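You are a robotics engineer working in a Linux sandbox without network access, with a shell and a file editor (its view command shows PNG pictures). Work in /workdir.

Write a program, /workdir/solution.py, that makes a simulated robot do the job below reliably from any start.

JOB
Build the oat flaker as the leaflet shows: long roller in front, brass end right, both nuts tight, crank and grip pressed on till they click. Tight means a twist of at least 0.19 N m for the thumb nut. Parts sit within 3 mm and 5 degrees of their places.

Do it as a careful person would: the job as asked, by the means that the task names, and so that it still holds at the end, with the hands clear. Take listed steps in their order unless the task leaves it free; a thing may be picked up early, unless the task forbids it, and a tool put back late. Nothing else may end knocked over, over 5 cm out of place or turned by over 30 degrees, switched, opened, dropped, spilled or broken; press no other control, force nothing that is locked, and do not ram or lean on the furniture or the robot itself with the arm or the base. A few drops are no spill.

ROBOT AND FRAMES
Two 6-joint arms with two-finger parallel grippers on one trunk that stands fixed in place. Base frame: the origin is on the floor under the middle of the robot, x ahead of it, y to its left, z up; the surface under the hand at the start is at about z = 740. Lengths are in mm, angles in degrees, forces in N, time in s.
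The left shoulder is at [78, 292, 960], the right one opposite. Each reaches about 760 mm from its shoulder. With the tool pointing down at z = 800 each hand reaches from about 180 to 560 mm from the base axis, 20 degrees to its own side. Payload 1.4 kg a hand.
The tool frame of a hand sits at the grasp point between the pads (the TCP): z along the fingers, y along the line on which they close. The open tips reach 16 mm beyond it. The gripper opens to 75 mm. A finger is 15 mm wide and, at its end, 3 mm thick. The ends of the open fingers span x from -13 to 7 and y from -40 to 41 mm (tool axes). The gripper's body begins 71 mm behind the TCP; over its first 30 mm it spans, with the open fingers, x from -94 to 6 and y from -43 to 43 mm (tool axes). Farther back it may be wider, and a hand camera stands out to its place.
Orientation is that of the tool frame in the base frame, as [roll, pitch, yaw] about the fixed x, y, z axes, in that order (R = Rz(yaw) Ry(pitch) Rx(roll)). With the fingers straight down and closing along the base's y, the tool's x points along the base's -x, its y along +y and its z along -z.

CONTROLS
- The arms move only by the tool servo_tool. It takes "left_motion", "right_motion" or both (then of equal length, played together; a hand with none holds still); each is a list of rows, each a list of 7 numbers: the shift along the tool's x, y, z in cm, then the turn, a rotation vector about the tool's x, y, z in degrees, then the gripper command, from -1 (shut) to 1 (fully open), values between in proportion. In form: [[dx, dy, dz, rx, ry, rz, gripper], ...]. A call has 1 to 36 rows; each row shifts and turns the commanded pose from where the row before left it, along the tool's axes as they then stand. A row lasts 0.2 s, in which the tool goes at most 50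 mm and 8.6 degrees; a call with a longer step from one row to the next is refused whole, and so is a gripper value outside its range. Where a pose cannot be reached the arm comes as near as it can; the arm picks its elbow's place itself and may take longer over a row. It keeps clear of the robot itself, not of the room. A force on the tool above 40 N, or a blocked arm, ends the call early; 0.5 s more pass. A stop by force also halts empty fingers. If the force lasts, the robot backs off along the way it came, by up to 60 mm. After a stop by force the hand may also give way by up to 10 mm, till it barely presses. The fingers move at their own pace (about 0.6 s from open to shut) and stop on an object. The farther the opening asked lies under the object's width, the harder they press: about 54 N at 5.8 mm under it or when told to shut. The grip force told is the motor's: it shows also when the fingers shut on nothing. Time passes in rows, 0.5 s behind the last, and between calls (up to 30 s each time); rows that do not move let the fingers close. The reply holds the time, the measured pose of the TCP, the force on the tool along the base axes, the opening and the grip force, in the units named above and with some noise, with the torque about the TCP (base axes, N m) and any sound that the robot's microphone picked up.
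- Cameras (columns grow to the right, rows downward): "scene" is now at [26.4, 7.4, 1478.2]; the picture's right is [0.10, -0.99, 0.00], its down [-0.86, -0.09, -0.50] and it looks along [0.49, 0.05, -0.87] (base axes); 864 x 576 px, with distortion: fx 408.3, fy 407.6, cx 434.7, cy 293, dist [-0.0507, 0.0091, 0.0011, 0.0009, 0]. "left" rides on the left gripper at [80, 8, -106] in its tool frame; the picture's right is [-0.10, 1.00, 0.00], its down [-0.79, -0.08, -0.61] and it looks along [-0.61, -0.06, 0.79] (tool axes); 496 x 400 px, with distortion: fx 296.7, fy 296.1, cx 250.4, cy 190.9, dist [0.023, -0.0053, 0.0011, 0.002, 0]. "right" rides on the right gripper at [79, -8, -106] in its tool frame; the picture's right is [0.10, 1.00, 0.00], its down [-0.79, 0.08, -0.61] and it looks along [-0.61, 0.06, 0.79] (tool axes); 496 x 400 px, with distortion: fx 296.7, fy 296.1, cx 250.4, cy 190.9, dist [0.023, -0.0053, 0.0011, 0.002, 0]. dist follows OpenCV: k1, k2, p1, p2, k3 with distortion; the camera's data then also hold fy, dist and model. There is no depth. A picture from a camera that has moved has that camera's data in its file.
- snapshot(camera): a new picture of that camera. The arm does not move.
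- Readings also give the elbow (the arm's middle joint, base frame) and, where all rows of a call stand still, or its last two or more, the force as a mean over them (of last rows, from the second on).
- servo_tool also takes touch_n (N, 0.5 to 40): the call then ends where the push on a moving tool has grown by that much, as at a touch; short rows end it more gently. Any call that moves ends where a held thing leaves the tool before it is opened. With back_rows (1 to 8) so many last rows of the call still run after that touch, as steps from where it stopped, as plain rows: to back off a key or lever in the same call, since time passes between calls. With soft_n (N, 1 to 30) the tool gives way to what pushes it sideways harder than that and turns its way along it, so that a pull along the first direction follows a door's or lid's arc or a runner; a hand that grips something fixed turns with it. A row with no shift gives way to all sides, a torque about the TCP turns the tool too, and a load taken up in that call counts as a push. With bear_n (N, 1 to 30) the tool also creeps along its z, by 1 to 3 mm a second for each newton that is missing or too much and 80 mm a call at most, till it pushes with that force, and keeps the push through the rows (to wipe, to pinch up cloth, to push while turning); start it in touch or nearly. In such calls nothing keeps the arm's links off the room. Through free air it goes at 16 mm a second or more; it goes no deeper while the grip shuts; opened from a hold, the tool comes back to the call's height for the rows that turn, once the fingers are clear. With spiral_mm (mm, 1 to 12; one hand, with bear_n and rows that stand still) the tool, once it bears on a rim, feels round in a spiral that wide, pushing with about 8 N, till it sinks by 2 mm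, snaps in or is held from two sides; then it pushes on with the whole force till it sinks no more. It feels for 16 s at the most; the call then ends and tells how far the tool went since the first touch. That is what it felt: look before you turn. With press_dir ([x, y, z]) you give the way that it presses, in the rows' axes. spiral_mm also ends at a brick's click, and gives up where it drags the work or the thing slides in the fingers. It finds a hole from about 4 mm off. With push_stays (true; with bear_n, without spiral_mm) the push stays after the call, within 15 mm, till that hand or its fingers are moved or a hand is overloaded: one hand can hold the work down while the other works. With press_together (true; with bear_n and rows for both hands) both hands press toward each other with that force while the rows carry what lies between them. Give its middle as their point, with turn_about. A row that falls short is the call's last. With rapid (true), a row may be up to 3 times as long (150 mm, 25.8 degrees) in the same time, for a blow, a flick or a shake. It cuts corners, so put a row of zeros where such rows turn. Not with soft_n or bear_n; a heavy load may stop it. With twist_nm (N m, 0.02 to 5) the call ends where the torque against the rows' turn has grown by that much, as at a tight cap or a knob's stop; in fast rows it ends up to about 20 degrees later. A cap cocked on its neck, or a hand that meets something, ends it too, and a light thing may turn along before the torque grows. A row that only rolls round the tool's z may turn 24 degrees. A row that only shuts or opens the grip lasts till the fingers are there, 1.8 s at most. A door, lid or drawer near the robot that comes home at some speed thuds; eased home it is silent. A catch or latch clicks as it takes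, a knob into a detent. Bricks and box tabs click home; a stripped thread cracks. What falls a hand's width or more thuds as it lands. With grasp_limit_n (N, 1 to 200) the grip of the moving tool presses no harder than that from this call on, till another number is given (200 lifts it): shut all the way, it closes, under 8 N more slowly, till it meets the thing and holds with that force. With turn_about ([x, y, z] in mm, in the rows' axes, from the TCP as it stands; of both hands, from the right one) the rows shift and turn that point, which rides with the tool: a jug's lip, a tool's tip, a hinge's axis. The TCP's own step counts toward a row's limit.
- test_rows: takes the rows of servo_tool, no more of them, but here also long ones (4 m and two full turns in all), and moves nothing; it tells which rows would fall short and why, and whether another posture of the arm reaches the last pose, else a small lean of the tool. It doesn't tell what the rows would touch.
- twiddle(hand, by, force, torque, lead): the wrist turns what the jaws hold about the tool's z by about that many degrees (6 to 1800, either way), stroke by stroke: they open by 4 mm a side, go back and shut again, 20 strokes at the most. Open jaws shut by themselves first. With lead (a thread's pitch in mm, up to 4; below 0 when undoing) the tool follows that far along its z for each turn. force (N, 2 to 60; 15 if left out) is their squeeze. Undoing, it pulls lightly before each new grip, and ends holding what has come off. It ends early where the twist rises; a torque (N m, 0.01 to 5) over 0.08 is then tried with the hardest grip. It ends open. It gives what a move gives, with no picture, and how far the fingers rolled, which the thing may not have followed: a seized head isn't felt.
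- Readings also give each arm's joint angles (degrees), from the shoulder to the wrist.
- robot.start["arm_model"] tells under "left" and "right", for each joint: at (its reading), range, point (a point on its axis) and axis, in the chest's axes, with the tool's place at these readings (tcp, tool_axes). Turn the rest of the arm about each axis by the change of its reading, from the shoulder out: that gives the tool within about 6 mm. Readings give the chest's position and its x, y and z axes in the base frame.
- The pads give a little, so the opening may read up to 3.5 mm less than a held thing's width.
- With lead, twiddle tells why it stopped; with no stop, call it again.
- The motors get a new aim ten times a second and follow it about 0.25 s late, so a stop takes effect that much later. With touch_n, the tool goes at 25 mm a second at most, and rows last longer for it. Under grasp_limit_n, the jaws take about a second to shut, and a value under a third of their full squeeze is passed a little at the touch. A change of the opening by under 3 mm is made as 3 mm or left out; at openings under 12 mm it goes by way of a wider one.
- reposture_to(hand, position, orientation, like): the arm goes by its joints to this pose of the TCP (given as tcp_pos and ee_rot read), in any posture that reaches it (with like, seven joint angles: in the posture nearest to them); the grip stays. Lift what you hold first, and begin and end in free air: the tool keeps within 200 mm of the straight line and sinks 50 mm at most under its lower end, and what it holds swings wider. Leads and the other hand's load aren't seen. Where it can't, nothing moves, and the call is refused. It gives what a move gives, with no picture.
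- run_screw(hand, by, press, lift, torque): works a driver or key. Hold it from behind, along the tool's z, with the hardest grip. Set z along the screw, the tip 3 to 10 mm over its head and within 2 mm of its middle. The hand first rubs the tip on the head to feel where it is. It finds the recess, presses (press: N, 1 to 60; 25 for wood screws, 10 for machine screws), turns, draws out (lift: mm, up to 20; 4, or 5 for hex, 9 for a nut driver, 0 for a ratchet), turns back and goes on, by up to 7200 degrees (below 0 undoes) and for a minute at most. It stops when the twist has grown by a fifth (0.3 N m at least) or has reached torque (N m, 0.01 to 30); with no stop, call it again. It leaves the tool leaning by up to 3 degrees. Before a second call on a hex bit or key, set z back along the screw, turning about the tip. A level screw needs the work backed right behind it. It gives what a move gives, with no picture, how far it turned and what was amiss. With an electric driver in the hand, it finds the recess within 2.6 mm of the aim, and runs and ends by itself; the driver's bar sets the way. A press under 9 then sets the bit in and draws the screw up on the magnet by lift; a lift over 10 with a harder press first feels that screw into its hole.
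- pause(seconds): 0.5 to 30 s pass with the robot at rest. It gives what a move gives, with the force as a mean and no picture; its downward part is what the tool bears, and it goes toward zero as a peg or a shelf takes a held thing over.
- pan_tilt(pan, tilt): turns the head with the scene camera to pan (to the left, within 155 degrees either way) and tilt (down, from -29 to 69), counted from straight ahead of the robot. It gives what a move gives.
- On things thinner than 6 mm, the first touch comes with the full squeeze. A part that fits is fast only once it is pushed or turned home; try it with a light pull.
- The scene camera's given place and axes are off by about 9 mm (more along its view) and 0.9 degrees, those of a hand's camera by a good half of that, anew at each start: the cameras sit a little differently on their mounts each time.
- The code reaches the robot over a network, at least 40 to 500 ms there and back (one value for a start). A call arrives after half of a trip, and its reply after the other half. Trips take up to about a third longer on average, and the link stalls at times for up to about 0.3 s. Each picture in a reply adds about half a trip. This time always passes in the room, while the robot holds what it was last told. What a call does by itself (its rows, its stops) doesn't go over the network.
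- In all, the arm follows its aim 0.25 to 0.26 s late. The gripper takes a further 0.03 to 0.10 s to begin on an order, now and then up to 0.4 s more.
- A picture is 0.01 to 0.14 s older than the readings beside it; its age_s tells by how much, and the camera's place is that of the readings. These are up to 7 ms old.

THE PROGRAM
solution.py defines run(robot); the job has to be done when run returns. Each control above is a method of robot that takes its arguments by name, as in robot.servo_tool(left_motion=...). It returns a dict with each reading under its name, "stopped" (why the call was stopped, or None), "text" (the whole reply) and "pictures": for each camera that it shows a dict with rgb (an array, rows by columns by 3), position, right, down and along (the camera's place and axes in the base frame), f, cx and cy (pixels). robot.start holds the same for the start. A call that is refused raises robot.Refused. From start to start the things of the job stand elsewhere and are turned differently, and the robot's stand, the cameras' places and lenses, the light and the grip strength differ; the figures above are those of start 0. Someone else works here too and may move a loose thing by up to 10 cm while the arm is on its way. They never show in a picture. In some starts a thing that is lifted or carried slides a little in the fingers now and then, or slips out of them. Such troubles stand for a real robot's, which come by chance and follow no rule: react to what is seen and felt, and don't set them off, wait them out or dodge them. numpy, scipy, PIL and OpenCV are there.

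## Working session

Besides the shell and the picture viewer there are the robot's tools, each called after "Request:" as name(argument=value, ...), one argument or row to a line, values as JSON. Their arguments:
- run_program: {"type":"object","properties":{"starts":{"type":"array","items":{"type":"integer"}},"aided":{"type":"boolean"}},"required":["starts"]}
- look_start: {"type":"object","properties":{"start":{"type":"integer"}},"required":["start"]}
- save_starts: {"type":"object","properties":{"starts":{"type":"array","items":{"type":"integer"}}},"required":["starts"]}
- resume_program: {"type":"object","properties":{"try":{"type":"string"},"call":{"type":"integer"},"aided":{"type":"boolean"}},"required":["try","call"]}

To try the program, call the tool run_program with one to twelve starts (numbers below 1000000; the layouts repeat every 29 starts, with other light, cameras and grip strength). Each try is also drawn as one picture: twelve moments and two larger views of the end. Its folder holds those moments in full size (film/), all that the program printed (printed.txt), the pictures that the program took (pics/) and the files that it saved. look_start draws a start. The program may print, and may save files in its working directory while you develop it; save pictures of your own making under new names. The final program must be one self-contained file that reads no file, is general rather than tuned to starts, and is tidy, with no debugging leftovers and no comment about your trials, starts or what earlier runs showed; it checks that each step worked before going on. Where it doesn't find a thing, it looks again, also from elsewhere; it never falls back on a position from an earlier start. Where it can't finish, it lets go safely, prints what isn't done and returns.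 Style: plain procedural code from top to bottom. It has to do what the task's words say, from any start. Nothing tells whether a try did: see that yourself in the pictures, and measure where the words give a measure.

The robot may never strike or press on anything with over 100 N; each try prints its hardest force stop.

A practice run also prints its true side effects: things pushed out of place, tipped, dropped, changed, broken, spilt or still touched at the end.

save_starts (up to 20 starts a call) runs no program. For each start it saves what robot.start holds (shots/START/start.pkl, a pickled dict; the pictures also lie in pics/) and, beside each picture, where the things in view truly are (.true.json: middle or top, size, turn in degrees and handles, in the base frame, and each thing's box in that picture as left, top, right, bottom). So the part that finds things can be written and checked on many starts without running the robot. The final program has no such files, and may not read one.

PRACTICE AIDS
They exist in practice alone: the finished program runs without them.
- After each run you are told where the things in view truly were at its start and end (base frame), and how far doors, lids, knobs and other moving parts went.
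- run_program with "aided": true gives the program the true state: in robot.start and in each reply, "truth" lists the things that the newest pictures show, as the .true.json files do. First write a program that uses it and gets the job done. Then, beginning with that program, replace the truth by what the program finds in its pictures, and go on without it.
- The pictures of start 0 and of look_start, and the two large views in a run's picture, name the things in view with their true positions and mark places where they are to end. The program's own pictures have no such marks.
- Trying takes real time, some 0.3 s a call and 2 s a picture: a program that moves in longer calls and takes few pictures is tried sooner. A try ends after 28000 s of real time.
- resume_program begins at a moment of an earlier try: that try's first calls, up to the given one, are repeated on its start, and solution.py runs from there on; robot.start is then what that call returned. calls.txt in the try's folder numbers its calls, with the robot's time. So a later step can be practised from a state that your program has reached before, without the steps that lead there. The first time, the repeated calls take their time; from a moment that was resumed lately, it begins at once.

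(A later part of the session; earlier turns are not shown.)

```bash
cd /workdir && cat src/f_find.py
```

```text
# ------------------------------------------------------------------ finding things

def colour_table():
    """How well each quantised colour suits each material."""
    grid = np.stack(np.meshgrid(*[np.arange(64)] * 3, indexing="ij"), -1).reshape(-1, 3) * TONE_STEP + TONE_LOW
    grid, table = (grid * (1, 1, 0.25)).astype(np.float32), []
    for tolerance, *line in PALETTE.values():
        line, away = np.array(line, np.float32) * (1, 1, 0.25), np.inf
        for a, b in zip(line, line[1:]):
            share = np.clip((grid - a) @ (b - a) / ((b - a) @ (b - a)), 0, 1)
            away = np.minimum(away, np.linalg.norm(grid - a - share[:, None] * (b - a), axis=1))
        table.append(1 / (1 + (away / tolerance / 1.3) ** 6))
    return np.array(table, np.float32).reshape(-1, 64, 64, 64)


TONE_LOW, TONE_STEP = np.array([-0.6, -1.3, -3.0]), np.array([0.028, 0.027, 0.056])
SUITS = colour_table()
ON_TABLE = spread((0.5, 0.5, 0.05), (0.03, 0.03, 0.3))
TABLE_CELLS = np.array([(x, y, TABLE) for x in range(270, 680, 12) for y in range(-480, 600, 12)], float)


def camera_of(view):
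    return where(view["rides"]) @ view["mount"]


def known_shapes(skip):
    return [(PARTS[thing["kind"]], where(name)) for name, thing in things.items() if name != skip and thing["found"]]


def covers_for(view, skip=None):
    """All that may hide a thing in a picture, in the camera's frame."""
    back = inv(camera_of(view))
    known = [(shape, back @ T) for shape, T in known_shapes(skip)]
    return [(shape, T) for shape, T in view["shades"] + known if apply(T, shape["mid"])[2] > -shape["radius"]]


def covered(view, covers):
    """The mask of the pixels that show one of the covers, with the picture's border."""
    mask = np.ones(view["rgb"].shape[:2], np.uint8)
    mask[1:-1, 1:-1] = 0
    for shape, T in covers:
        for s in shape["solids"]:
            Q = apply(T, s["points"])
            if Q[:, 2].min() > 5:
                cv2.fillConvexPoly(mask, cv2.convexHull(np.round(pixels(view, Q)).astype(np.int32)), 1)
    return mask[None] > 0


def colour_maps(view):
    """How well each pixel suits each material, judged against the bare table."""
    if "colours" not in view:
        tone = np.log(cv2.GaussianBlur(view["rgb"].astype(np.float32), (0, 0), 0.6) + 10)
        Q = apply(inv(camera_of(view)), TABLE_CELLS)
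        uv = in_sight(view, Q, True, [])[1]
        uv = np.round(uv[~look_up(covered(view, covers_for(view)), 0, uv)]).astype(int)
        if len(uv) > 25 or view["rides"] not in belief["white"]:
            bare = tone[uv[:, 1], uv[:, 0]] if len(uv) else tone.reshape(-1, 3)
            belief["white"][view["rides"]] = np.median(bare[bare[:, 2] >= np.percentile(bare[:, 2], 30)], axis=0)
        tone -= belief["white"][view["rides"]]
        tone = np.stack([tone[..., 0] - tone[..., 1], tone[..., 2] - tone[..., 1], tone[..., 1]], -1)
        a, b, c = np.moveaxis(np.clip((tone - TONE_LOW) / TONE_STEP + 0.5, 0, 63).astype(int), -1, 0)
        view["colours"] = SUITS[:, a, b, c]
        ink = cv2.morphologyEx(view["tone"][..., 1], cv2.MORPH_BLACKHAT, np.ones((15, 15))) > 0.15
        view["colours"][list(PALETTE).index("paper")] *= np.minimum(8 * cv2.blur(ink * 1.0, (21, 21)), 1)
    return view["colours"]


def sight(shape, eye):
    """A few edge and face points of a shape that show from about this place."""
    eye = eye - shape["mid"]
    far = np.linalg.norm(eye)
    key = (*np.round(eye / far * 5), np.round(np.log2(far)))
    if key not in shape["sights"]:
        T, edge = shift(*-eye - shape["mid"]), shape["edge"]
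        Q = apply(T, edge[:, :3])
        shows = ((edge[:, 6:9] * Q).sum(1) * (edge[:, 9:12] * Q).sum(1) < 0) | (edge[:, 12] == 0)
        shows[shows] = ~hidden(shape, T, Q[shows])
        edges = thinned(shows * edge[:, 13] * np.linalg.norm(np.cross(edge[:, 3:6], Q), axis=1), 60)
        Q = apply(T, shape["skin"][::3])
        faces = 3 * thinned(np.maximum(-(shape["normals"][::3] * Q).sum(1), 0) * ~hidden(shape, T, Q), 24)
        shape["sights"][key] = edge[edges, :3], edge[edges, 3:6], shape["skin"][faces], shape["paint"][faces]
    return shape["sights"][key]


def sweep(view, shape, rest, middle, reach, mask):
    """Scores a shape lying in this way all over a part of the table. Returns the best poses with their scores."""
    back, eye = inv(camera_of(view)), camera_of(view)[:3, 3]
    far = max(np.linalg.norm(eye - middle), 150)
    pitch = max(min(shape["radius"] / 14, 9.0), 1.5 * far / view["f"])
    edges, colours = edge_map(view, int(np.clip(round(pitch * view["f"] / far / 2.2), 1, 5))), colour_maps(view)
    steps = np.arange(-reach, reach, pitch)
    cells = np.stack(np.meshgrid(steps + middle[0], steps + middle[1], [middle[2]]), -1).reshape(-1, 3)
    cells = cells[(cells[:, 0] > 200) & (cells[:, 0] < 860) & (np.linalg.norm(cells - middle, axis=1) < reach)]
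    Q = apply(back, cells + apply(rest, shape["centre"]))
    index, uv = in_sight(view, Q, True, [])
    size = int(0.7 * shape["radius"] * view["f"] / far) + 1
    paints, counts = np.unique(shape["paint"], return_counts=True)
    likely = cv2.blur(np.tensordot(counts / counts.sum(), colours[paints], 1) * ~mask[0], (size, size))
    busy = cv2.blur((edge_map(view, 1).max(0) > 0.4) * ~mask[0] * 1.0, (2 * size, 2 * size))
    cells = cells[index[(look_up(likely[None], 0, uv) > 0.12) & (look_up(busy[None], 0, uv) > min(0.12, 2.0 / size))]]
    upright_axis = [k for k in range(3) if abs(rest[2, k]) > 0.99]
    full = 1 if shape["spin"] in upright_axis else 180 if len(shape["twins"]) > 1 and 2 in upright_axis else 360
    yaws = np.arange(*shape.get("yaws", (0, full)), np.clip(np.degrees(1.3 * pitch / shape["radius"]), 3, 15))
    tiles, member = np.unique(np.round(cells / (far / 4)), axis=0, return_inverse=True)
    rows = []
    for tile in range(len(tiles)):
        spots = cells[member.ravel() == tile]
        centre, Q = spots.mean(0), apply(back, spots).astype(np.float32)[:, None]
        for yaw in yaws:
            T = turn(2, yaw) @ rest
            P, along, skin, paint = sight(shape, apply(inv(T), eye - centre))
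            uv = pixels(view, Q + (apply(T, skin) @ back[:3, :3].T).astype(np.float32))
            blind = look_up(mask, 0, uv)
            colour = np.where(blind, 0.4, look_up(colours, paint, uv)).mean(1)
            good = np.flatnonzero((colour > 0.45) & (blind.mean(1) < 0.75))
            if len(good):
                ends = pixels(view, apply(back @ shift(*centre) @ T, np.stack([P, P + along])))
                uv = pixels(view, Q[good] + (apply(T, P) @ back[:3, :3].T).astype(np.float32))
                edge = look_up(edges, direction((ends[1] - ends[0])[:, ::-1] * (-1, 1)), uv)
                score = np.where(look_up(mask, 0, uv), 0.15, edge).mean(1) * colour[good]
                rows += [(score[k], *spots[good[k]], yaw) for k in np.argsort(-score)[:6]]
    rows, best = np.array(rows).reshape(-1, 5), []
    while len(rows) and len(best) < 6:
        top = rows[rows[:, 0].argmax()]
        best.append((top[0], shift(*top[1:4]) @ turn(2, top[4]) @ rest))
        rows = rows[(np.linalg.norm(rows[:, 1:4] - top[1:4], axis=1) > 2.5 * pitch) | (np.abs(wrap(rows[:, 4] - top[4])) > 25)]
    return best


def judged(view, name, covers, start=None):
    """Fits a thing near where it is believed to be, and rates the fit by edges and colours."""
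    shape = PARTS[things[name]["kind"]]
    T, slope = relative(name, view["rides"])
    T, doubt = inv(view["mount"]) @ T, slope @ belief["cov"] @ slope.T
    if start is None:
        fit = match_shape(view, shape, T, doubt, covers)
    else:
        fit = fit_edges(view, shape, inv(camera_of(view)) @ start, T, doubt, covers, (4, 2.5, 1.5, 1))
    fit.update(slope=slope, merit=0.0, trust=0.0)
    if fit["quality"] > 0:
        index, uv, area = seen_skin(view, shape, fit["pose"], covers)
        suits = look_up(colour_maps(view), shape["paint"][index], uv)
        fit["colour"] = (suits @ area + 8) / (area.sum() + 10)
        fit["merit"] = fit["quality"] * min(1.0, 0.15 + fit["colour"] / 0.8) - 0.003 * fit["strain"]
        fit["trust"] = fit["quality"] * min(1.0, 0.6 + 0.6 * fit["colour"]) - 0.003 * fit["strain"]
    return fit


def nearest_alike(shape, T, to):
    """Of the poses in which a shape looks as at T, the nearest to another."""
    poses = T @ shape["alike"]
    T = poses[np.einsum("nij,ij->n", poses[:, :3, :3], to[:3, :3]).argmax()]
    if shape["spin"] is None:
        return T
    return T @ turn(shape["spin"], np.degrees(untwist(inv(T) @ to)[3 + shape["spin"]]))


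def lay(name, T, mm=4.0, degrees=6.0):
    """Believes a thing to lie on the table at about this pose."""
    put(name, None, T, spread((mm, mm, 0.3), (0.4, 0.4, degrees)), upright(T, PARTS[things[name]["kind"]]["centre"]))


def whole_length(view, shape, T):
    """How many pixels of edge a shape would show in a picture without bounds or covers."""
    boundless = dict(view, rgb=np.empty((3000, 3000, 0)), cx=1500, cy=1500)
    return seen_edges(boundless, shape, T, [])[3].sum() + 1e-9


def turn_about(view, name, margin):
    """Turns the belief about a loose part round if its mark shows better, by a margin, at the other end. Returns whether it did."""
    shape, scores = PARTS[things[name]["kind"]], []
    if not shape["mark"] or things[name]["parent"] or things[name]["placed"]:
        return False
    for T in inv(camera_of(view)) @ where(name) @ np.array([EYE, turn(2, 180)]):
        index, uv, normal, length = seen_edges(view, shape["mark"], T, covers_for(view, name) + [(shape, T)])
        place, strength = edge_peaks(view, uv, normal, 3) if len(index) else np.zeros((2, 0, 1))
        scores.append(((strength * np.exp(-0.5 * (place / 1.2) ** 2)).max(1) @ length + 2) / (length.sum() + 5))
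    log("MARK", name, "%.2f %.2f" % tuple(scores))
    if scores[1] > scores[0] + margin:
        regauge(name, where(name) @ turn(2, 180))
    return scores[1] > scores[0] + margin


def search(view, name, middle=(450, 50), reach=620, least=0.47, level=0.0):
    """Looks for a thing round a place, on the table or on a level of the work. Where it is not seen, the belief stays as it was."""
    thing, shape = things[name], PARTS[things[name]["kind"]]
    before, cov = dict(thing), belief["cov"].copy()
    covers = covers_for(view, name)
    mask = covered(view, view["shades"] if level else covers)
    rests = shape["rests"][:None if thing["fell"] else shape["usual"]]
    poses = [found for rest in rests for found in sweep(view, shape, rest, np.array([*middle[:2], TABLE + level]), reach, mask)]
    fits = []
    for _, T in sorted(poses, key=lambda found: -found[0])[:1 if name == "leaflet" else 10]:
        lay(name, T)
        fit = judged(view, name, covers, T)
        if fit["merit"] > 0:
            pose = camera_of(view) @ fit["pose"]
            clash = (any(clearance(shape, pose, other, U, 0) < -5 for other, U in known_shapes(name))
                     or any(gap(pose, U)[0] < 12 for kind, U in belief["phantoms"] if kind == thing["kind"]))
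            fit["rank"] = -1 if clash else fit["merit"] - 0.25 * max(0.9 - fit["length"] / whole_length(view, shape, fit["pose"]), 0)
            fits.append((fit, T))
    fit, T = max(fits, key=lambda pair: pair[0]["rank"], default=(dict(rank=-1), None))
    thing.update(before)
    belief["cov"] = cov
    if fit["rank"] < least:
        return None
    if thing["found"] and thing["parent"] is None:
        same = judged(view, name, covers, nearest_alike(shape, camera_of(view) @ fit["pose"], where(name)))
        if same["quality"] > fit["quality"] - 0.04 and same["strain"] < 22:
            take_fit(same, same["slope"])
            return fit
    lay(name, T)
    take_fit(fit, fit["slope"])
    thing.update(found=True, examined=False)
    turn_about(view, name, 0.0)
    return fit


def shown(view, name):
    """How many pixels of a thing's edges ought to show in a picture."""
    return seen_edges(view, PARTS[things[name]["kind"]], inv(camera_of(view)) @ where(name), covers_for(view, name))[3].sum()


def track(view, name, mover, sd, axes, *wider):
    """Fits a thing after `mover`, which it is or rides on, may have shifted by about `sd` or, rarely, by much more."""
    cov, covers, fit = belief["cov"], covers_for(view, name), None
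    for doubt in (sd, 6 * sd, *wider):
        belief["cov"] = cov.copy()
        loosen(mover, doubt, axes)
        other = dict(judged(view, name, covers), cov=belief["cov"])
        if not fit or other["trust"] > max(fit["trust"] + 0.04 + 20 / (other["length"] + 1), 0.47):
            fit = other
    belief["cov"] = fit["cov"]
    if fit["trust"] > 0.42:
        take_fit(fit, fit["slope"])
    return fit["trust"] > 0.42


def members_of(root):
    return [name for name, thing in things.items() if thing["found"] and root_of(name) == root]


def track_loose(view, root, scale=1):
    """Fits a thing that stands on the table and may have been nudged, with all that is built on it."""
    members = members_of(root)
    plainest = max(members, key=lambda name: shown(view, name))
    seen = track(view, plainest, root, scale * ON_TABLE, upright(where(root), PARTS[things[root]["kind"]]["centre"]))
    merits = confirm(view, set(members) - {plainest})
    return seen or max(merits.values(), default=0) > 0.5


def confirm(view, names, least=0.45):
    """Fits the named things that show well enough, the plainest first. Returns the merit of each."""
    sizes = {name: shown(view, name) for name in names if things[name]["found"]}
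    merits = {}
    for name in sorted(sizes, key=sizes.get, reverse=True):
        if sizes[name] > 70:
            fit = judged(view, name, covers_for(view, name))
            merits[name] = fit["merit"]
            if fit["merit"] > least:
                take_fit(fit, fit["slope"])
    return merits


def tie_in(view):
    """Finds a camera's pose from all things in its picture at once, while that pose is still in much doubt."""
    back = inv(camera_of(view))
    sizes = {name: shown(view, name) for name, thing in things.items() if thing["found"] and name != "leaflet"}
    plainest = max(sizes, key=sizes.get)
    shape, rows = PARTS[things[plainest]["kind"]], []
    for name in sizes:
        own, T = PARTS[things[name]["kind"]], inv(where(plainest)) @ where(name)
        edge = own["edge"][seen_edges(view, own, back @ where(name), covers_for(view, name))[0]]
        rows.append(np.c_[apply(T, edge[:, :3]), edge[:, 3:6] @ T[:3, :3].T, np.zeros((len(edge), 7)), edge[:, 13]])
    whole, T = dict(edge=np.vstack(rows), mid=np.zeros(3), radius=0), back @ where(plainest)
    slope = relative(plainest, view["rides"])[1]
    doubt = slope @ belief["cov"] @ slope.T
    starts = [T] + guesses(view, whole, T, doubt, view["shades"], 8) + guesses(view, shape, T, doubt, view["shades"], 8)
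    fits = [fit_edges(view, whole, start, T, doubt, view["shades"], (8, 5, 3, 2)) for start in starts]
    best = max(fits, key=lambda fit: fit["quality"] - 0.002 * fit.get("strain", 0))
    if best["quality"] > 0.6:
        learn(slope, untwist(inv(T) @ best["pose"]), np.diag(spread(1.5, 0.5) ** 2))
        confirm(view, sizes, 0.52)
    return best["quality"] > 0.6
```

```bash
cd /workdir && cat src/i_look.py src/b_model.py
```

```text
# ------------------------------------------------------------------ looking

STOCK = dict(base=1, deck=1, box=1, lid=1, leaflet=1, hopper=1, long=1, short=1, rack=1, cheek=2, crank=1, keeper=2, grip=1, nut=2,
             bearing=4)
FIXTURES = ("leaflet", "rack")
LOOKOUTS = [(x, y, TABLE) for x in (330, 560) for y in (-380, -130, 120, 340, 540)]


def begin(robot):
    arms.clear()
    things.clear()
    belief.update(cov=np.zeros((0, 0)), white={}, phantoms=[], reserved=[], clicked=False)
    for hand in HANDS:
        reading, picture = reading_in(robot.start, hand), robot.start["pictures"][hand]
        arms[hand] = dict(error=ARM_USUAL.copy(), block=new_block(ARM_SPREAD), reading=reading, aim=reading, opening=75.0, holds=None,
                          span=0.0, exit=None, trail=np.zeros(6), free=np.zeros(6), given=inv(reading) @ camera_place(picture),
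                          mount=find_mount(new_view(picture), hand, robot.start[hand + "_grip_width"]))
    note_reply(robot.start)
    add_thing("scene", None)
    for kind, count in STOCK.items():
        for k in range(count):
            add_thing(kind if count == 1 else "%s %d" % (kind, k + 1), kind)


def look(robot, camera):
    reply = robot.snapshot(camera=camera)
    note_sound(reply)
    view = dict(new_view(reply["pictures"][camera]), rides=camera, mount=EYE, shades=[])
    if camera in HANDS:
        arm = arms[camera]
        note_reading(camera, camera_place(view) @ inv(arm["given"]))
        if arm["mount"] is None and arm["width"] > 70:
            arm["mount"] = find_mount(view, camera, arm["width"])
        view["mount"] = MOUNT[camera] if arm["mount"] is None else arm["mount"]
        view["shades"] = [(shape, inv(view["mount"]) @ T) for shape, T in own_shades(camera, max(arm["width"], arm["span"]))]
    for hand in set(HANDS) - {camera}:
        T = where(hand)
        links = robot_shapes(hand, T, arms[hand]["width"]) + [(UPPER_LINK, chain(hand, joints_for(hand, T))[1], 0)]
        view["shades"] += [(shape, inv(camera_of(view)) @ U) for shape, U, _ in links]
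    return view


def nearest_hand(point):
    return "left" if point[1] > 0 else "right"


def look_at(robot, hand, point, far, aside=0):
    """Takes a picture of a place with a hand's camera, from this far and, if it can, this much from the side."""
    world = surroundings(hand)
    for berth, more, swing, tilt in itertools.product((35, 20), (0, 50, 110, 180), (aside, aside / 2, 0, -25, 25), (0, 18, -15, 35, 50)):
        T = turn(2, heading(point - shoulder(hand)[:3, 3]) + swing) @ turn(1, -tilt) @ DOWN
        T[:3, 3] = point - apply(T @ MOUNT[hand], (0, 0, far + more))
        if slack(hand, T) > 4 and room(robot_shapes(hand, T, 75), world, berth) >= berth:
            travel(robot, hand, T, 75)
            return look(robot, hand)
    raise Mishap("no place to look from")


def middle_of(name):
    return apply(where(name), PARTS[things[name]["kind"]]["mid"])


def loose_things():
    return [name for name, thing in things.items() if thing["found"] and thing["parent"] is None]


def near(point, reach):
    """The known things round a place that are not in a hand."""
    return [name for name, thing in things.items() if thing["found"] and thing["parent"] not in HANDS and name != "leaflet"
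            and np.linalg.norm(middle_of(name) - point) < reach + PARTS[thing["kind"]]["radius"] / 2]


def missing():
    return [name for name, thing in things.items() if thing["kind"] and not thing["found"]]


def hunt(robot):
    """Looks from close by, all over the table and on top of the work, for the parts that the head camera does not show."""
    for aside in (0, 40, -40):
        spots = [(*middle_of(name)[:2], TABLE) for name in missing() if things[name]["fell"]]
        for spot in np.array(spots + [(*middle_of("base")[:2], TABLE)] * bool(spots) + LOOKOUTS):
            if not set(missing()) - set(FIXTURES):
                return
            hand = nearest_hand(spot - (0, aside, 0))
            park(robot, OTHER[hand])
            try:
                view = look_at(robot, hand, spot, 300, aside)
            except Mishap:
                continue
            confirm(view, near(spot, 160))
            for name in missing():
                if name != "leaflet" and not search(view, name, spot, 200, 0.52) and things[name]["fell"]:
                    search(view, name, middle_of("base"), 95, 0.55, 137.9 if things["deck"]["placed"] else 18.7)


def note_bench(view):
    """Notes the bounds within which there must be table, given that it is about square to the robot: as far as things lie on it
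    and, at the sides, as far as the picture shows it unbroken."""
    feet = [P[:2] for shape, T in known_shapes(None) for P in apply(T, shape["points"]) if P[2] < TABLE + 15]
    for side in BOTH:
        ys = max(side * y for _, y in feet) + np.arange(0, 200, 4)
        lines = apply(inv(camera_of(view)), [[(x, side * y, TABLE) for y in ys] for x in range(380, 600, 10)])
        tone = look_up(cv2.blur(view["tone"], (3, 3))[None], 0, pixels(view, lines))
        whole = np.cumprod(np.linalg.norm(tone[:, 3:] - tone[:, :-3], axis=2) < 0.07, axis=1).sum(1)
        feet.append((480, side * (ys[int(np.percentile(whole, 75))] - 40)))
    normals = np.array([turn(2, side + slant)[:2, 0] for side in range(0, 360, 90) for slant in (-6, 0, 6)])
    belief["bench"] = np.c_[normals, -(np.array(feet) @ normals.T).max(0)]


def survey(robot):
    """Finds all things with the head camera, and ties both hands' cameras to it by way of the base."""
    note_reply(robot.pan_tilt(pan=5, tilt=60))
    for hand in HANDS:
        park(robot, hand, 75)
    put("scene", None, camera_place(robot.snapshot(camera="scene")["pictures"]["scene"]), spread((9, 9, 12), 1.0))
    view = look(robot, "scene")
    for name in missing():
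        search(view, name, least=dict(base=0.35, leaflet=0.2).get(name, 0.47))
    if not things["base"]["found"]:
        hunt(robot)
    for hand in HANDS:
        fits = 0
        for aside, far in ((0, 340), (30, 320), (-25, 380), (15, 420)):
            fits += fits < 2 and tie_in(look_at(robot, hand, apply(where("base"), (0, 0, 30)), far, aside * SIDE[hand]))
        park(robot, hand)
    hunt(robot)
    note_bench(view)


def refresh(robot):
    """Checks with the head camera that the loose things are still where they were, and finds those that are not."""
    for hand in HANDS:
        park(robot, hand)
    view, gone = look(robot, "scene"), []
    for root in set(loose_things()) - set(FIXTURES):
        name = max(members_of(root), key=lambda name: shown(view, name))
        if shown(view, name) > 0.6 * whole_length(view, PARTS[things[name]["kind"]], inv(camera_of(view)) @ where(name)):
            if judged(view, name, covers_for(view, name))["merit"] < 0.4:
                gone.append(root)
    for root in sorted(gone):
        if len(members_of(root)) > 1:
            track_loose(view, root, 8)
        else:
            search(view, root, middle_of(root), 135)
    for name in missing():
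        if name not in FIXTURES and not search(view, name, middle_of(name), 135):
            search(view, name)
    hunt(robot)


# Each material's colours beside the table's: a tolerance and a line of (log R/G, log B/G, log G) from lit to shaded.
PALETTE = dict(paper=(0.12, (-0.05, 0.1, 0.35), (0.05, -0.05, -0.1), (0.1, -0.1, -1.0)),
               cream=(0.06, (0.02, -0.04, 0.15), (0.08, -0.14, -0.3), (0.12, -0.17, -1.2)),
               steel=(0.09, (-0.06, 0.14, 0.25), (0.03, -0.02, -0.6), (0.2, -0.2, -1.1)),
               wood=(0.1, (0.11, -0.23, 0.12), (0.33, -0.38, -0.65), (0.6, -0.7, -1.6), (0.6, -0.4, -2.3)),
               green=(0.13, (-0.2, -0.1, -0.45), (-0.42, -0.2, -1.0), (-0.15, -0.15, -2.2)),
               bronze=(0.19, (0.3, -0.3, -0.6), (0.5, -0.55, -1.0), (0.62, -1.05, -1.3), (0.85, -0.6, -2.1), (0.6, 0.0, -2.8)),
               brass=(0.13, (0.08, -0.33, 0.05), (0.3, -0.7, -0.7), (0.42, -1.1, -1.2), (0.4, -0.7, -1.9)),
               brown=(0.13, (0.2, -0.08, -0.7), (0.4, -0.27, -1.1), (0.4, -0.22, -1.8), (0.2, 0.0, -2.6)),
               red=(0.16, (0.42, -0.12, -0.25), (0.8, -0.35, -0.8), (1.1, -0.55, -1.5), (1.1, -0.2, -2.4)))


def model(solids, holes=(), step=2.5):
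    """A shape with the edges that show in pictures and coloured points on its faces.

    An edge row holds: point, direction, the normals of both faces, whether it is a facet of a round face, length.
    """
    shape = hull_of(solids, 3.0)
    rows = []
    for s in solids:
        for a, b, first, second, smooth in s["edges"]:
            a, b = s["points"][a], s["points"][b]
            length = np.linalg.norm(b - a)
            n = max(1, round(length / step))
            rows += [[*(a + (b - a) * (k + 0.5) / n), *(b - a) / length, *first, *second, smooth, length / n] for k in range(n)]
    rows = np.array(rows)
    angle = (np.arange(24)[:, None] + 0.5) * np.pi / 12
    around = rows[:, None, :3] + 0.2 * (np.cos(angle) * rows[:, None, 6:9] + np.sin(angle) * np.cross(rows[:, 3:6], rows[:, 6:9])[:, None])
    deep = depth(shape["planes"], around.reshape(-1, 3))
    inside = (deep.min(0) < 0).reshape(-1, 24)
    colours = np.array([s["colour"] for s in solids])[deep.argmin(0)].reshape(-1, 24)
    mixed = np.array([len(set(c[i])) > 1 for c, i in zip(colours, inside)])
    rows = rows[~inside.all(1) & ((inside.sum(1) != 12) | mixed | (rows[:, 12] > 0))]
    rows = rows[np.sort(np.unique(np.round(rows[:, :3] * 2), axis=0, return_index=True)[1])]
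    for axis, centre, radius, at in holes:
        P = ring(axis, centre, radius, at, 12)
        along = (np.roll(P, -1, 0) - np.roll(P, 1, 0)) / radius
        rows = np.vstack([rows, np.c_[P, along, np.zeros((12, 7)), np.full(12, radius / 2)]])
    corners = np.vstack([s["faces"][0] for s in solids])
    normals = np.vstack([s["faces"][1] for s in solids])
    paint = np.concatenate([[list(PALETTE).index(s["colour"])] * len(s["faces"][1]) for s in solids])
    area = np.linalg.norm(np.cross(corners[:, 1] - corners[:, 0], corners[:, 2] - corners[:, 0]), axis=1) / 2
    picks = np.searchsorted(np.cumsum(area), (np.arange(900) + 0.5) / 900 * area.sum())
    P = np.einsum("ni,nik->nk", np.random.default_rng(0).dirichlet(np.ones(3), 900), corners[picks])
    outer = depth(shape["planes"], P + 0.3 * normals[picks]).min(0) > 0
    return dict(shape, edge=rows, skin=P[outer], normals=normals[picks][outer], paint=paint[picks][outer], patch=area.sum() / 900,
                sights={})
```

```bash
cd /workdir && cat src/e_vision.py src/c_parts.py
```

```text
# ------------------------------------------------------------------ matching shapes to pictures

def camera_place(picture):
    u, _, v = np.linalg.svd(np.array([picture["right"], picture["down"], picture["along"]]).T)
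    T = shift(*picture["position"])
    T[:3, :3] = u @ v
    return T


def pixels(view, Q):
    z = np.maximum(Q[..., 2], 1.0)
    x, y = Q[..., 0] / z, Q[..., 1] / z
    k1, k2, p1, p2 = view["dist"][:4]
    r = np.minimum(x * x + y * y, 2.5)
    gain = 1 + k1 * r + k2 * r * r
    return np.stack([view["f"] * (x * gain + 2 * p1 * x * y + p2 * (r + 2 * x * x)) + view["cx"],
                     view["fy"] * (y * gain + p1 * (r + 2 * y * y) + 2 * p2 * x * y) + view["cy"]], -1)


def hidden(shape, T, Q):
    """Which points Q, in the camera's frame, lie behind the shape at pose T."""
    out = np.zeros(len(Q), bool)
    middle = apply(T, shape["mid"])
    share = np.clip(Q @ middle / (Q * Q).sum(1), 0, 1)
    near = np.linalg.norm(Q * share[:, None] - middle, axis=1) < shape["radius"]
    if near.any():
        planes = shape["planes"]
        ahead = planes[:, :, :3] @ (T[:3, :3].T @ T[:3, 3]) - planes[:, :, 3] - 0.2
        pace = planes[:, :, :3] @ (Q[near] @ T[:3, :3]).T
        share = ahead[:, :, None] / np.where(np.abs(pace) < 1e-9, 1e-9, pace)
        enters = np.where(pace <= -1e-9, share, 0).max(1)
        leaves = np.where(pace > -1e-9, share, 1).min(1)
        out[near] = (np.maximum(enters, 0) < np.minimum(leaves, 1)).any(0)
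    return out


def in_sight(view, Q, chosen, covers):
    """Of the chosen points, those that are in the picture and not covered."""
    uv = pixels(view, Q)
    height, width = view["rgb"].shape[:2]
    chosen = np.flatnonzero(chosen & (Q[:, 2] > 20) & (uv > 2).all(1) & (uv < (width - 3, height - 3)).all(1))
    for shape, T in covers:
        if len(chosen):
            chosen = chosen[~hidden(shape, T, Q[chosen])]
    return chosen, uv[chosen]


def seen_edges(view, shape, T, covers):
    """The edge points of a shape that show: index, pixel, normal in the picture and length in pixels."""
    edge, R = shape["edge"], T[:3, :3]
    Q = apply(T, edge[:, :3])
    outline = (edge[:, 6:9] @ R.T * Q).sum(1) * (edge[:, 9:12] @ R.T * Q).sum(1) < 0
    index, uv = in_sight(view, Q, outline | (edge[:, 12] == 0), [(shape, T), *covers])
    along = (pixels(view, Q[index] + 0.1 * edge[index, 3:6] @ R.T) - uv) * 10
    scale = np.linalg.norm(along, axis=1) + 1e-9
    return index, uv, along[:, ::-1] * (-1, 1) / scale[:, None], scale * edge[index, 13]


def seen_skin(view, shape, T, covers):
    """The face points of a shape that show: index, pixel and area in pixels."""
    Q = apply(T, shape["skin"])
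    facing = -(shape["normals"] @ T[:3, :3].T * Q).sum(1)
    index, uv = in_sight(view, Q, facing > 0, [(shape, T), *covers])
    return index, uv, shape["patch"] * view["f"] ** 2 * facing[index] / Q[index, 2] ** 3


def edge_slope(view, T, P, normal):
    """How far edge points move along their normals in the picture when the shape is twisted."""
    Q = apply(T, P)
    pull = normal * (view["f"], view["fy"]) / Q[:, 2:]
    pull = np.c_[pull, -(pull * Q[:, :2]).sum(1) / Q[:, 2]] @ T[:3, :3]
    return np.c_[pull, np.cross(P, pull)]


def edge_peaks(view, uv, normal, reach):
    """Places and strengths of the steps in brightness or colour along each normal."""
    s = np.arange(-reach - 1, reach + 1.01, 0.5)
    line = 0
    for aside in (-1.2, 0, 1.2):
        at = (uv[:, None] + s[:, None] * normal[:, None] + aside * (normal[:, ::-1] * (1, -1))[:, None]).astype(np.float32)
        line = line + cv2.remap(view["tone"], at[..., 0], at[..., 1], cv2.INTER_LINEAR, borderMode=cv2.BORDER_REPLICATE) / 3
    line = np.exp(line)
    step = np.linalg.norm(line[:, 2:] - line[:, :-2], axis=2)
    before, here, after = step[:, :-2], step[:, 1:-1], step[:, 2:]
    peak = (here > before) & (here >= after)
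    contrast = (here / line[:, 2:-2].mean(2)) ** 2
    return (s[2:-2] + 0.25 * peak * (before - after) / np.minimum(before - 2 * here + after, -1e-6),
            peak * contrast / (contrast + 0.06 ** 2))


def fit_edges(view, shape, T, expected, doubt, covers, widths=(3, 2, 1)):
    """Draws a shape onto the edges of the picture, held near its expected pose by the covariance `doubt`."""
    hold = np.linalg.inv(doubt + np.diag(spread(0.1, 0.05) ** 2))
    for width in widths:
        index, uv, normal, length = seen_edges(view, shape, T, covers)
        if length.sum() < 25:
            return dict(pose=T, quality=0.0, length=0.0)
        place, strength = edge_peaks(view, uv, normal, int(2.5 * width + 1))
        P, share, rows = shape["edge"][index, :3], np.minimum(length / 6, 1), np.arange(len(index))
        for narrow in (width, 0.8 * width, 0.65 * width):
            miss = place - ((pixels(view, apply(T, P)) - uv) * normal).sum(1)[:, None]
            match = strength * np.exp(-0.5 * (miss / narrow) ** 2)
            miss, match = miss[rows, match.argmax(1)], match.max(1)
            slope = edge_slope(view, T, P, normal)
            weight = match * share / max(narrow, 0.7) ** 2
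            info, pull = slope.T @ (slope * weight[:, None]), slope.T @ (weight * miss)
            step = np.linalg.solve(info + hold, pull - hold @ untwist(inv(expected) @ T))
            T = T @ twist(step)
    off = untwist(inv(expected) @ T)
    return dict(pose=T, quality=match @ share / share.sum(), length=length.sum(), info=info,
                pull=pull - info @ step + info @ off, strain=off @ hold @ off)


def edge_map(view, blur):
    """Edge strength for each of 12 directions of the normal, flattened."""
    if ("edges", blur) not in view:
        gx, gy = (cv2.Sobel(view["tone"], cv2.CV_32F, k, 1 - k, scale=1 / 8) for k in (1, 0))
        xx, yy, xy = (gx * gx).sum(2), (gy * gy).sum(2), (gx * gy).sum(2)
        layers = []
        for a in np.arange(12) * np.pi / 12:
            power = np.maximum(np.cos(a) ** 2 * xx + np.sin(a) ** 2 * yy + np.sin(2 * a) * xy, 0)
            layer = np.sqrt(power) / (np.sqrt(power) + 0.08) * (power / (xx + yy + 1e-9)) ** 4
            layer = cv2.dilate(layer.astype(np.float32), np.ones((2 * int(blur) - 1,) * 2, np.uint8))
            layers.append(cv2.GaussianBlur(layer, (0, 0), 0.8 * blur))
        view["edges", blur] = np.array(layers)
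    return view["edges", blur]


def thinned(weights, most):
    return np.searchsorted(np.cumsum(weights), (np.arange(most) + 0.5) / most * weights.sum())


def direction(normal):
    return np.round(np.arctan2(normal[:, 1], normal[:, 0]) * 12 / np.pi).astype(int) % 12


def look_up(maps, layer, uv):
    at = np.round(uv).astype(int)
    return maps[layer, np.clip(at[..., 1], 0, maps.shape[1] - 1), np.clip(at[..., 0], 0, maps.shape[2] - 1)]


def guesses(view, shape, T, doubt, covers, count=4):
    """The poses within the doubt about T whose edges match the picture best."""
    index, uv, normal, length = seen_edges(view, shape, T, covers)
    if length.sum() < 25:
        return []
    few = thinned(length, 120)
    P, normal = shape["edge"][index[few], :3], normal[few]
    root = np.linalg.cholesky(doubt + np.diag(spread(0.01, 0.01) ** 2))
    _, sizes, ways = np.linalg.svd(edge_slope(view, T, P, normal) @ root / np.sqrt(len(P)), full_matrices=False)
    if sizes[0] < 0.8:
        return [T]
    pitch = 1.5
    while np.prod(2 * np.floor(3.2 * sizes / pitch) + 1) > 30000:
        pitch *= 1.15
    grid = np.array(list(itertools.product(*[np.arange(-int(3.2 * s / pitch), int(3.2 * s / pitch) + 1) * pitch / s for s in sizes])))
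    grid = grid[(grid ** 2).sum(1) < 14]
    steps = grid @ ways @ root.T
    turned = np.cross(steps[:, None, 3:], P)
    Q = apply(T, P + steps[:, None, :3] + turned + np.cross(steps[:, None, 3:], turned) / 2)
    score = look_up(edge_map(view, 1 if pitch < 2.5 else 2 if pitch < 5 else 3), direction(normal), pixels(view, Q)).mean(1)
    score -= 0.002 * (grid ** 2).sum(1)
    found = []
    while len(found) < count and score.max() > 0:
        best = score.argmax()
        found.append(T @ twist(steps[best]))
        score[np.linalg.norm((grid - grid[best]) * sizes, axis=1) < 2 * pitch] = 0
    return found


def match_shape(view, shape, T, doubt, covers):
    fits = [fit_edges(view, shape, start, T, doubt, covers) for start in guesses(view, shape, T, doubt, covers)]
    return max(fits, key=lambda fit: fit["quality"] - 0.003 * fit.get("strain", 0), default=dict(quality=0.0, length=0.0))


def take_fit(fit, slope):
    """Feeds a fit into the filter; `slope` belongs to the pose that the fit was held to."""
    sizes, ways = np.linalg.eigh(fit["info"])
    root = (ways * np.sqrt(np.maximum(sizes, 1e-9))).T
    noise = 2 * np.eye(6) + root @ np.diag(spread(0.15, 0.1) ** 2) @ root.T
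    learn(root @ slope, np.linalg.solve(root.T, fit["pull"]), noise)


FINGER_OUTLINE = np.array([[4.43, 24.97, -60.0], [8.61, 23.29, -55.11], [7.74, 6.65, -12.86], [6.55, 2.5, 15.94],
                           [5.79, -0.03, 15.97], [-4.84, -0.03, 15.98], [-18.23, -0.11, 0.09],
                           [-36.24, 1.11, -19.99], [-54.53, 2.05, -41.99]])


def finger_edges(width):
    rows = []
    for side in (-1, 1):
        line = FINGER_OUTLINE * (1, side, 1) + (0, side * width / 2, 0)
        for a, b, n in zip(line, line[1:], (3, 14, 10, 2, 4, 5, 6, 6)):
            rows += [[*(a + (b - a) * (k + 0.5) / n), *(b - a) / np.linalg.norm(b - a), *[0] * 7, 3] for k in range(n)]
    return dict(edge=np.array(rows), mid=np.zeros(3), radius=0)


def find_mount(view, hand, width):
    """The place of a hand's camera, from the outline of the fingers in its picture."""
    fit = match_shape(view, finger_edges(width), inv(MOUNT[hand]), np.diag(spread((4, 4, 6), 0.3) ** 2), [])
    return inv(fit["pose"]) if fit["quality"] > 0.45 else None


FINGER_SHADES = {side: hull_of([solid([(x, side * y, z) for z, back, front, thick in cut for x in (back, front) for y in (-0.6, thick)])
                                for cut in (((17, -5.5, 7.3, 3.5), (-13, -31, 8.7, 7.7)),
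                                            ((-13, -31, 8.7, 7.7), (-55, -68, 9.5, 24.5), (-66, -94, 9.5, 26)))]) for side in (1, -1)}
RAIL_SHADE = hull_of([box((-20, 9.5), (-38, 27), (-80, -62))])
PALM_SHADE = hull_of([box((-94, -2), 48, (-110, -70))])


def own_shades(hand, width):
    """What a hand hides from its own camera, in the tool's frame."""
    rail = shift(y=width / 2) if hand == "left" else shift(y=11 - width / 2)
    return [(FINGER_SHADES[1], shift(y=width / 2)), (FINGER_SHADES[-1], shift(y=-width / 2)), (RAIL_SHADE, rail), (PALM_SHADE, EYE)]


def new_view(picture):
    return dict(picture, tone=cv2.GaussianBlur(np.log(picture["rgb"].astype(np.float32) + 30), (0, 0), 0.6))


# ------------------------------------------------------------------ the parts
# Each part has the axes of the finished flaker: x to the right, y to the back, z up.

BOTH = (-1, 1)
X, Y, Z = np.eye(3)
ROUGH, LOOSE = 2.0, 4.0


def span(side, a, b):
    return sorted((side * a, side * b))


def walls(levels, thick, colour):
    """A square funnel through levels of (height, half length, half width)."""
    found = []
    for pair in zip(levels, levels[1:]):
        for s in BOTH:
            for along in BOTH:
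                found.append(solid([((s, u)[::along][0] * (x - d), (s, u)[::along][1] * (y - d), z)
                                    for z, x, y in pair for d in (0, thick) for u in BOTH], colour))
    return found


def resting(shape, down):
    """The pose in which a shape lies on z = 0, over the origin, with about this side down."""
    planes = ConvexHull(shape["points"]).equations
    way = -(planes[:, :3] @ shape["centre"] + planes[:, 3]) / np.maximum(planes[:, :3] @ down, 1e-9)
    up = -down if shape["spin"] is not None else -planes[way.argmin(), :3]
    T = inv(frame(shape["centre"], np.cross(up, X if abs(up[0]) < 0.7 else Y), up))
    return shift(z=-apply(T, shape["points"])[:, 2].min()) @ T


def flat(width, axis, *centres, fault=0.0):
    """Places where a part can be pinched along an axis. From a fault of ROUGH on, that is only good for moving it;
    from LOOSE on, the part shifts in the fingers."""
    return [(np.array(centre, float), axis, width, fault) for centre in centres]


def around(width, axis, *centres, angles=range(0, 180, 15), fault=0.0):
    """Places where something round can be pinched from all sides."""
    return [pinch for a in angles for pinch in flat(width, apply(turn(axis, a), np.eye(3)[(axis + 2) % 3]), *centres, fault=fault)]


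def askew(width, axis, *centres, angle=22):
    """Pinches that meet a part at an angle, so that it turns as the fingers shut."""
    return [pinch for side in BOTH for pinch in flat(width, apply(turn(2, side * angle), axis), *centres, fault=LOOSE)]


def part(solids, holes=(), centre=None, downs=(-Z,), usual=1, spin=None, twin=None, mark=None, pinches=(), step=2.5):
    """A part's shape with the sides it can lie on (`downs`, of which the first `usual` are likely), the axis it is round about (`spin`),
    and the axis of a half turn that changes nothing (`twin`) or the one solid that shows a half turn about z (`mark`)."""
    shape = model(solids + [mark] if mark else solids, holes, step)
    shape.update(centre=shape["mid"] if centre is None else np.array(centre, float), usual=usual, spin=spin, pinches=pinches,
                 twins=[EYE] if twin is None else [EYE, turn(twin, 180)], mark=mark and model([mark]))
    spins = [EYE] if spin is None else [turn(spin, a) for a in range(0, 360, 15)]
    return dict(shape, rests=[resting(shape, down) for down in downs], alike=np.array([A @ B for A in shape["twins"] for B in spins]))


def roller(**more):
    solids = [rod(0, (0, 0), 18, (-30.8, 30.8), "steel"), *[rod(0, (0, 0), 3.9, span(s, 30.8, 72), "steel") for s in BOTH]]
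    shape = part(solids, centre=(0, 0, 0), spin=0, pinches=flat(36, Y, (0, 0, 0), (-16, 0, 0), (16, 0, 0)), **more)
    return dict(shape, rests=[shift(z=28), shift(z=18)])


PARTS = dict(
    base=part([box(88.2, 68.8, (0, 13.2), "green"), box(35.6, 68.3, (13.2, 18.7), "wood"),
               *[box(span(s, 54.4, 87.9), 68.3, (13.2, 18.7), "wood") for s in BOTH],
               *[box(span(s, 35.6, 54.4), span(t, 55.3, 68.3), (13.2, 18.7), "wood") for s in BOTH for t in BOTH],
               *[rod(2, (45 * s, 0), 2.85, (13.2, 148), "steel") for s in BOTH]],
              centre=(0, 0, 15), mark=box(29.5, (51, 60.4), (18.7, 30.1), "wood")),
    cheek=part([box(8.9, 55, (0, 75), "wood"), box(8.9, 10.2, (75, 105), "wood"),
                *[box(8.9, span(s, 27, 55), (75, 105), "wood") for s in BOTH]], [(2, (0, 0), 3.5, 105)],
               downs=(-Z, X, Y, Z), twin=2,
               pinches=flat(18, X, *[(0, y, z) for y in (0, 20, 40) for z in (15, 40, 62)], (0, 0, 90), (0, 41, 90))
               + flat(28, Y, (0, 41, 92), fault=ROUGH) + flat(20.4, Y, (0, 0, 92), fault=ROUGH)),
    bearing=part([box(12.6, 4.3, (0, 7.7), "bronze"), *[box(12.6, span(s, 4.3, 7.83), (0, 30), "bronze") for s in BOTH],
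                  *[box(span(s, 9.5, 12.6), span(t, 7.83, 11.05), (0, 30), "bronze") for s in BOTH for t in BOTH]],
                 downs=(-Z, X, Y, Z), twin=2, step=1.5,
                 pinches=flat(25.2, X, (0, 0, 15), (0, 0, 20)) + flat(22.1, Y, (0, 0, 15), fault=ROUGH) + flat(30, Z, (0, 0, 15), fault=ROUGH)
                 + askew(33, X, (0, 0, 15), angle=30) + askew(33, Y, (0, 0, 15), angle=30)),
    short=roller(twin=2),
    long=roller(mark=rod(0, (0, 0), 3.9, (72, 98), "brass")),
    keeper=part([box(8.95, 55, (13.3, 25), "brown"), *[box(8.9, span(s, 14.85, 22.45), (0, 13.3), "brown") for s in BOTH]],
                [(2, (0, 0), 3.5, 25)], centre=(0, 0, 17), downs=(-Z, X, Z), twin=2,
                pinches=flat(18, X, *[(0, y, 19) for y in (0, 19, 38, 48)]) + flat(11.7, Z, (0, 0, 19), (0, 38, 19), fault=ROUGH)
                + around(21, 1, *[(0, y, 19) for y in (0, 35, 47)], angles=(30, 45, 60, 120, 135, 150), fault=LOOSE)),
    deck=part([*[box(span(s, 23.5, 60), 55, (0, 7.7), "green") for s in BOTH], *[box(23.5, span(s, 17.6, 55), (0, 7.7), "green") for s in BOTH]],
              [(2, (45 * s, 0), 3.7, 7.7) for s in BOTH], twin=2,
              pinches=flat(36.5, X, *[(41.75, y, 4.5) for y in (-9, 0, 9)]) + flat(37.4, Y, *[(x, 36.3, 4.5) for x in (-13, 0, 13)])
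              + askew(45, X, (41.75, 0, 4.5)) + askew(46, Y, (0, 36.3, 4.5))),
    nut=part([rod(2, (0, 0), 12.25, (0, 16), "brass")], downs=(-Z, X), spin=2, step=1.5,
             pinches=flat(24.5, Y, (0, 0, 9)) + flat(16, Z, (0, 0, 8), fault=ROUGH)),
    crank=part([rod(0, (0, 0), 11, (0, 15.4), "red"), box((0, 9.65), 7.25, (-71, -7), "red"), rod(0, (0, -62.7), 3.7, (9.65, 27.8), "steel")],
               [(0, (0, 0), 5.3, 0)], centre=(7, 0, -27), downs=(-Y, Y, -X, X), usual=3,
               pinches=flat(15.4, X, (7.7, 0, 0)) + flat(9.65, X, (4.8, 0, -24), (4.8, 0, -40)) + flat(22, Y, (7.7, 0, 0)) + flat(14.5, Y, (4.8, 0, -30))),
    grip=part([rod(0, (0, 0), 10.6, (0, 47), "brown")], downs=(-X, -Z), usual=2, spin=0, step=2.0, pinches=flat(21.2, Y, (24, 0, 0), (34, 0, 0))),
    hopper=part(walls([(0, 21.2, 16), (6.5, 21.2, 16)], 3, "cream") + walls([(6.5, 24.7, 18.5), (24.1, 24.7, 18.5), (70.1, 48, 43), (88, 48, 43)], 3, "cream"),
                centre=(0, 0, 53), downs=(-Z, X, Y, Z), twin=2,
                pinches=flat(3, X, *[(46.5, y, 80) for y in (-24, 0, 24)]) + flat(3, Y, *[(x, 41.5, 80) for x in (-28, 0, 28)])
                + flat(49.4, X, (0, 0, 14)) + flat(37, Y, (0, 0, 14))
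                + askew(18, X, (46.5, -8, 82), (46.5, 8, 82)) + askew(18, Y, (-12, 41.5, 82), (12, 41.5, 82))),
    lid=part([box(44.3, 39.3, (0, 7.5), "wood"), box(50, 45, (7.5, 13.2), "wood"), rod(2, (0, 0), 7.6, (13.2, 23.9), "brown"),
              rod(2, (0, 0), 10.9, (23.9, 34), "brown")], centre=(0, 0, 9), twin=2, pinches=around(21.8, 2, (0, 0, 28))),
    box=part([box(35, 50.1, (0, 3.4), "wood"), *walls([(3.4, 35, 50.1), (45, 35, 50.1)], 3.85, "wood"),
              rod(1, (0, 26), 5, (-59.3, -50.1), "brown"), rod(1, (0, 26), 7.7, (-67.8, -59.3), "brown")], centre=(0, -3, 18), downs=(-Z, X, -X),
             pinches=flat(3.85, X, *[(33.1 * s, y, 35) for s in BOTH for y in (-30, 0, 30)]) + flat(3.85, Y, (0, 48.2, 35), (0, -48.2, 40))
             + around(15.4, 1, (0, -63.5, 26))),
    rack=part([box(58.3, 50.2, (0, 5.8), "wood"), *[box(span(s, 45.4, 55.3), y, z, "wood") for s in BOTH for y, z in (
        (50.2, (5.8, 24)), (31.2, (24, 30.6)), ((39.6, 50.2), (24, 30.6)), ((-50.2, -39.6), (24, 30.6)))]], twin=2),
    leaflet=part([solid([(x, y + d, z) for x in (-218, 218) for y, z in ((0, 0), (154, 268)) for d in (0, 3)], "paper")], step=8.0))
PARTS["leaflet"].update(rests=[shift(y=-77)], yaws=(-130, -50))
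```

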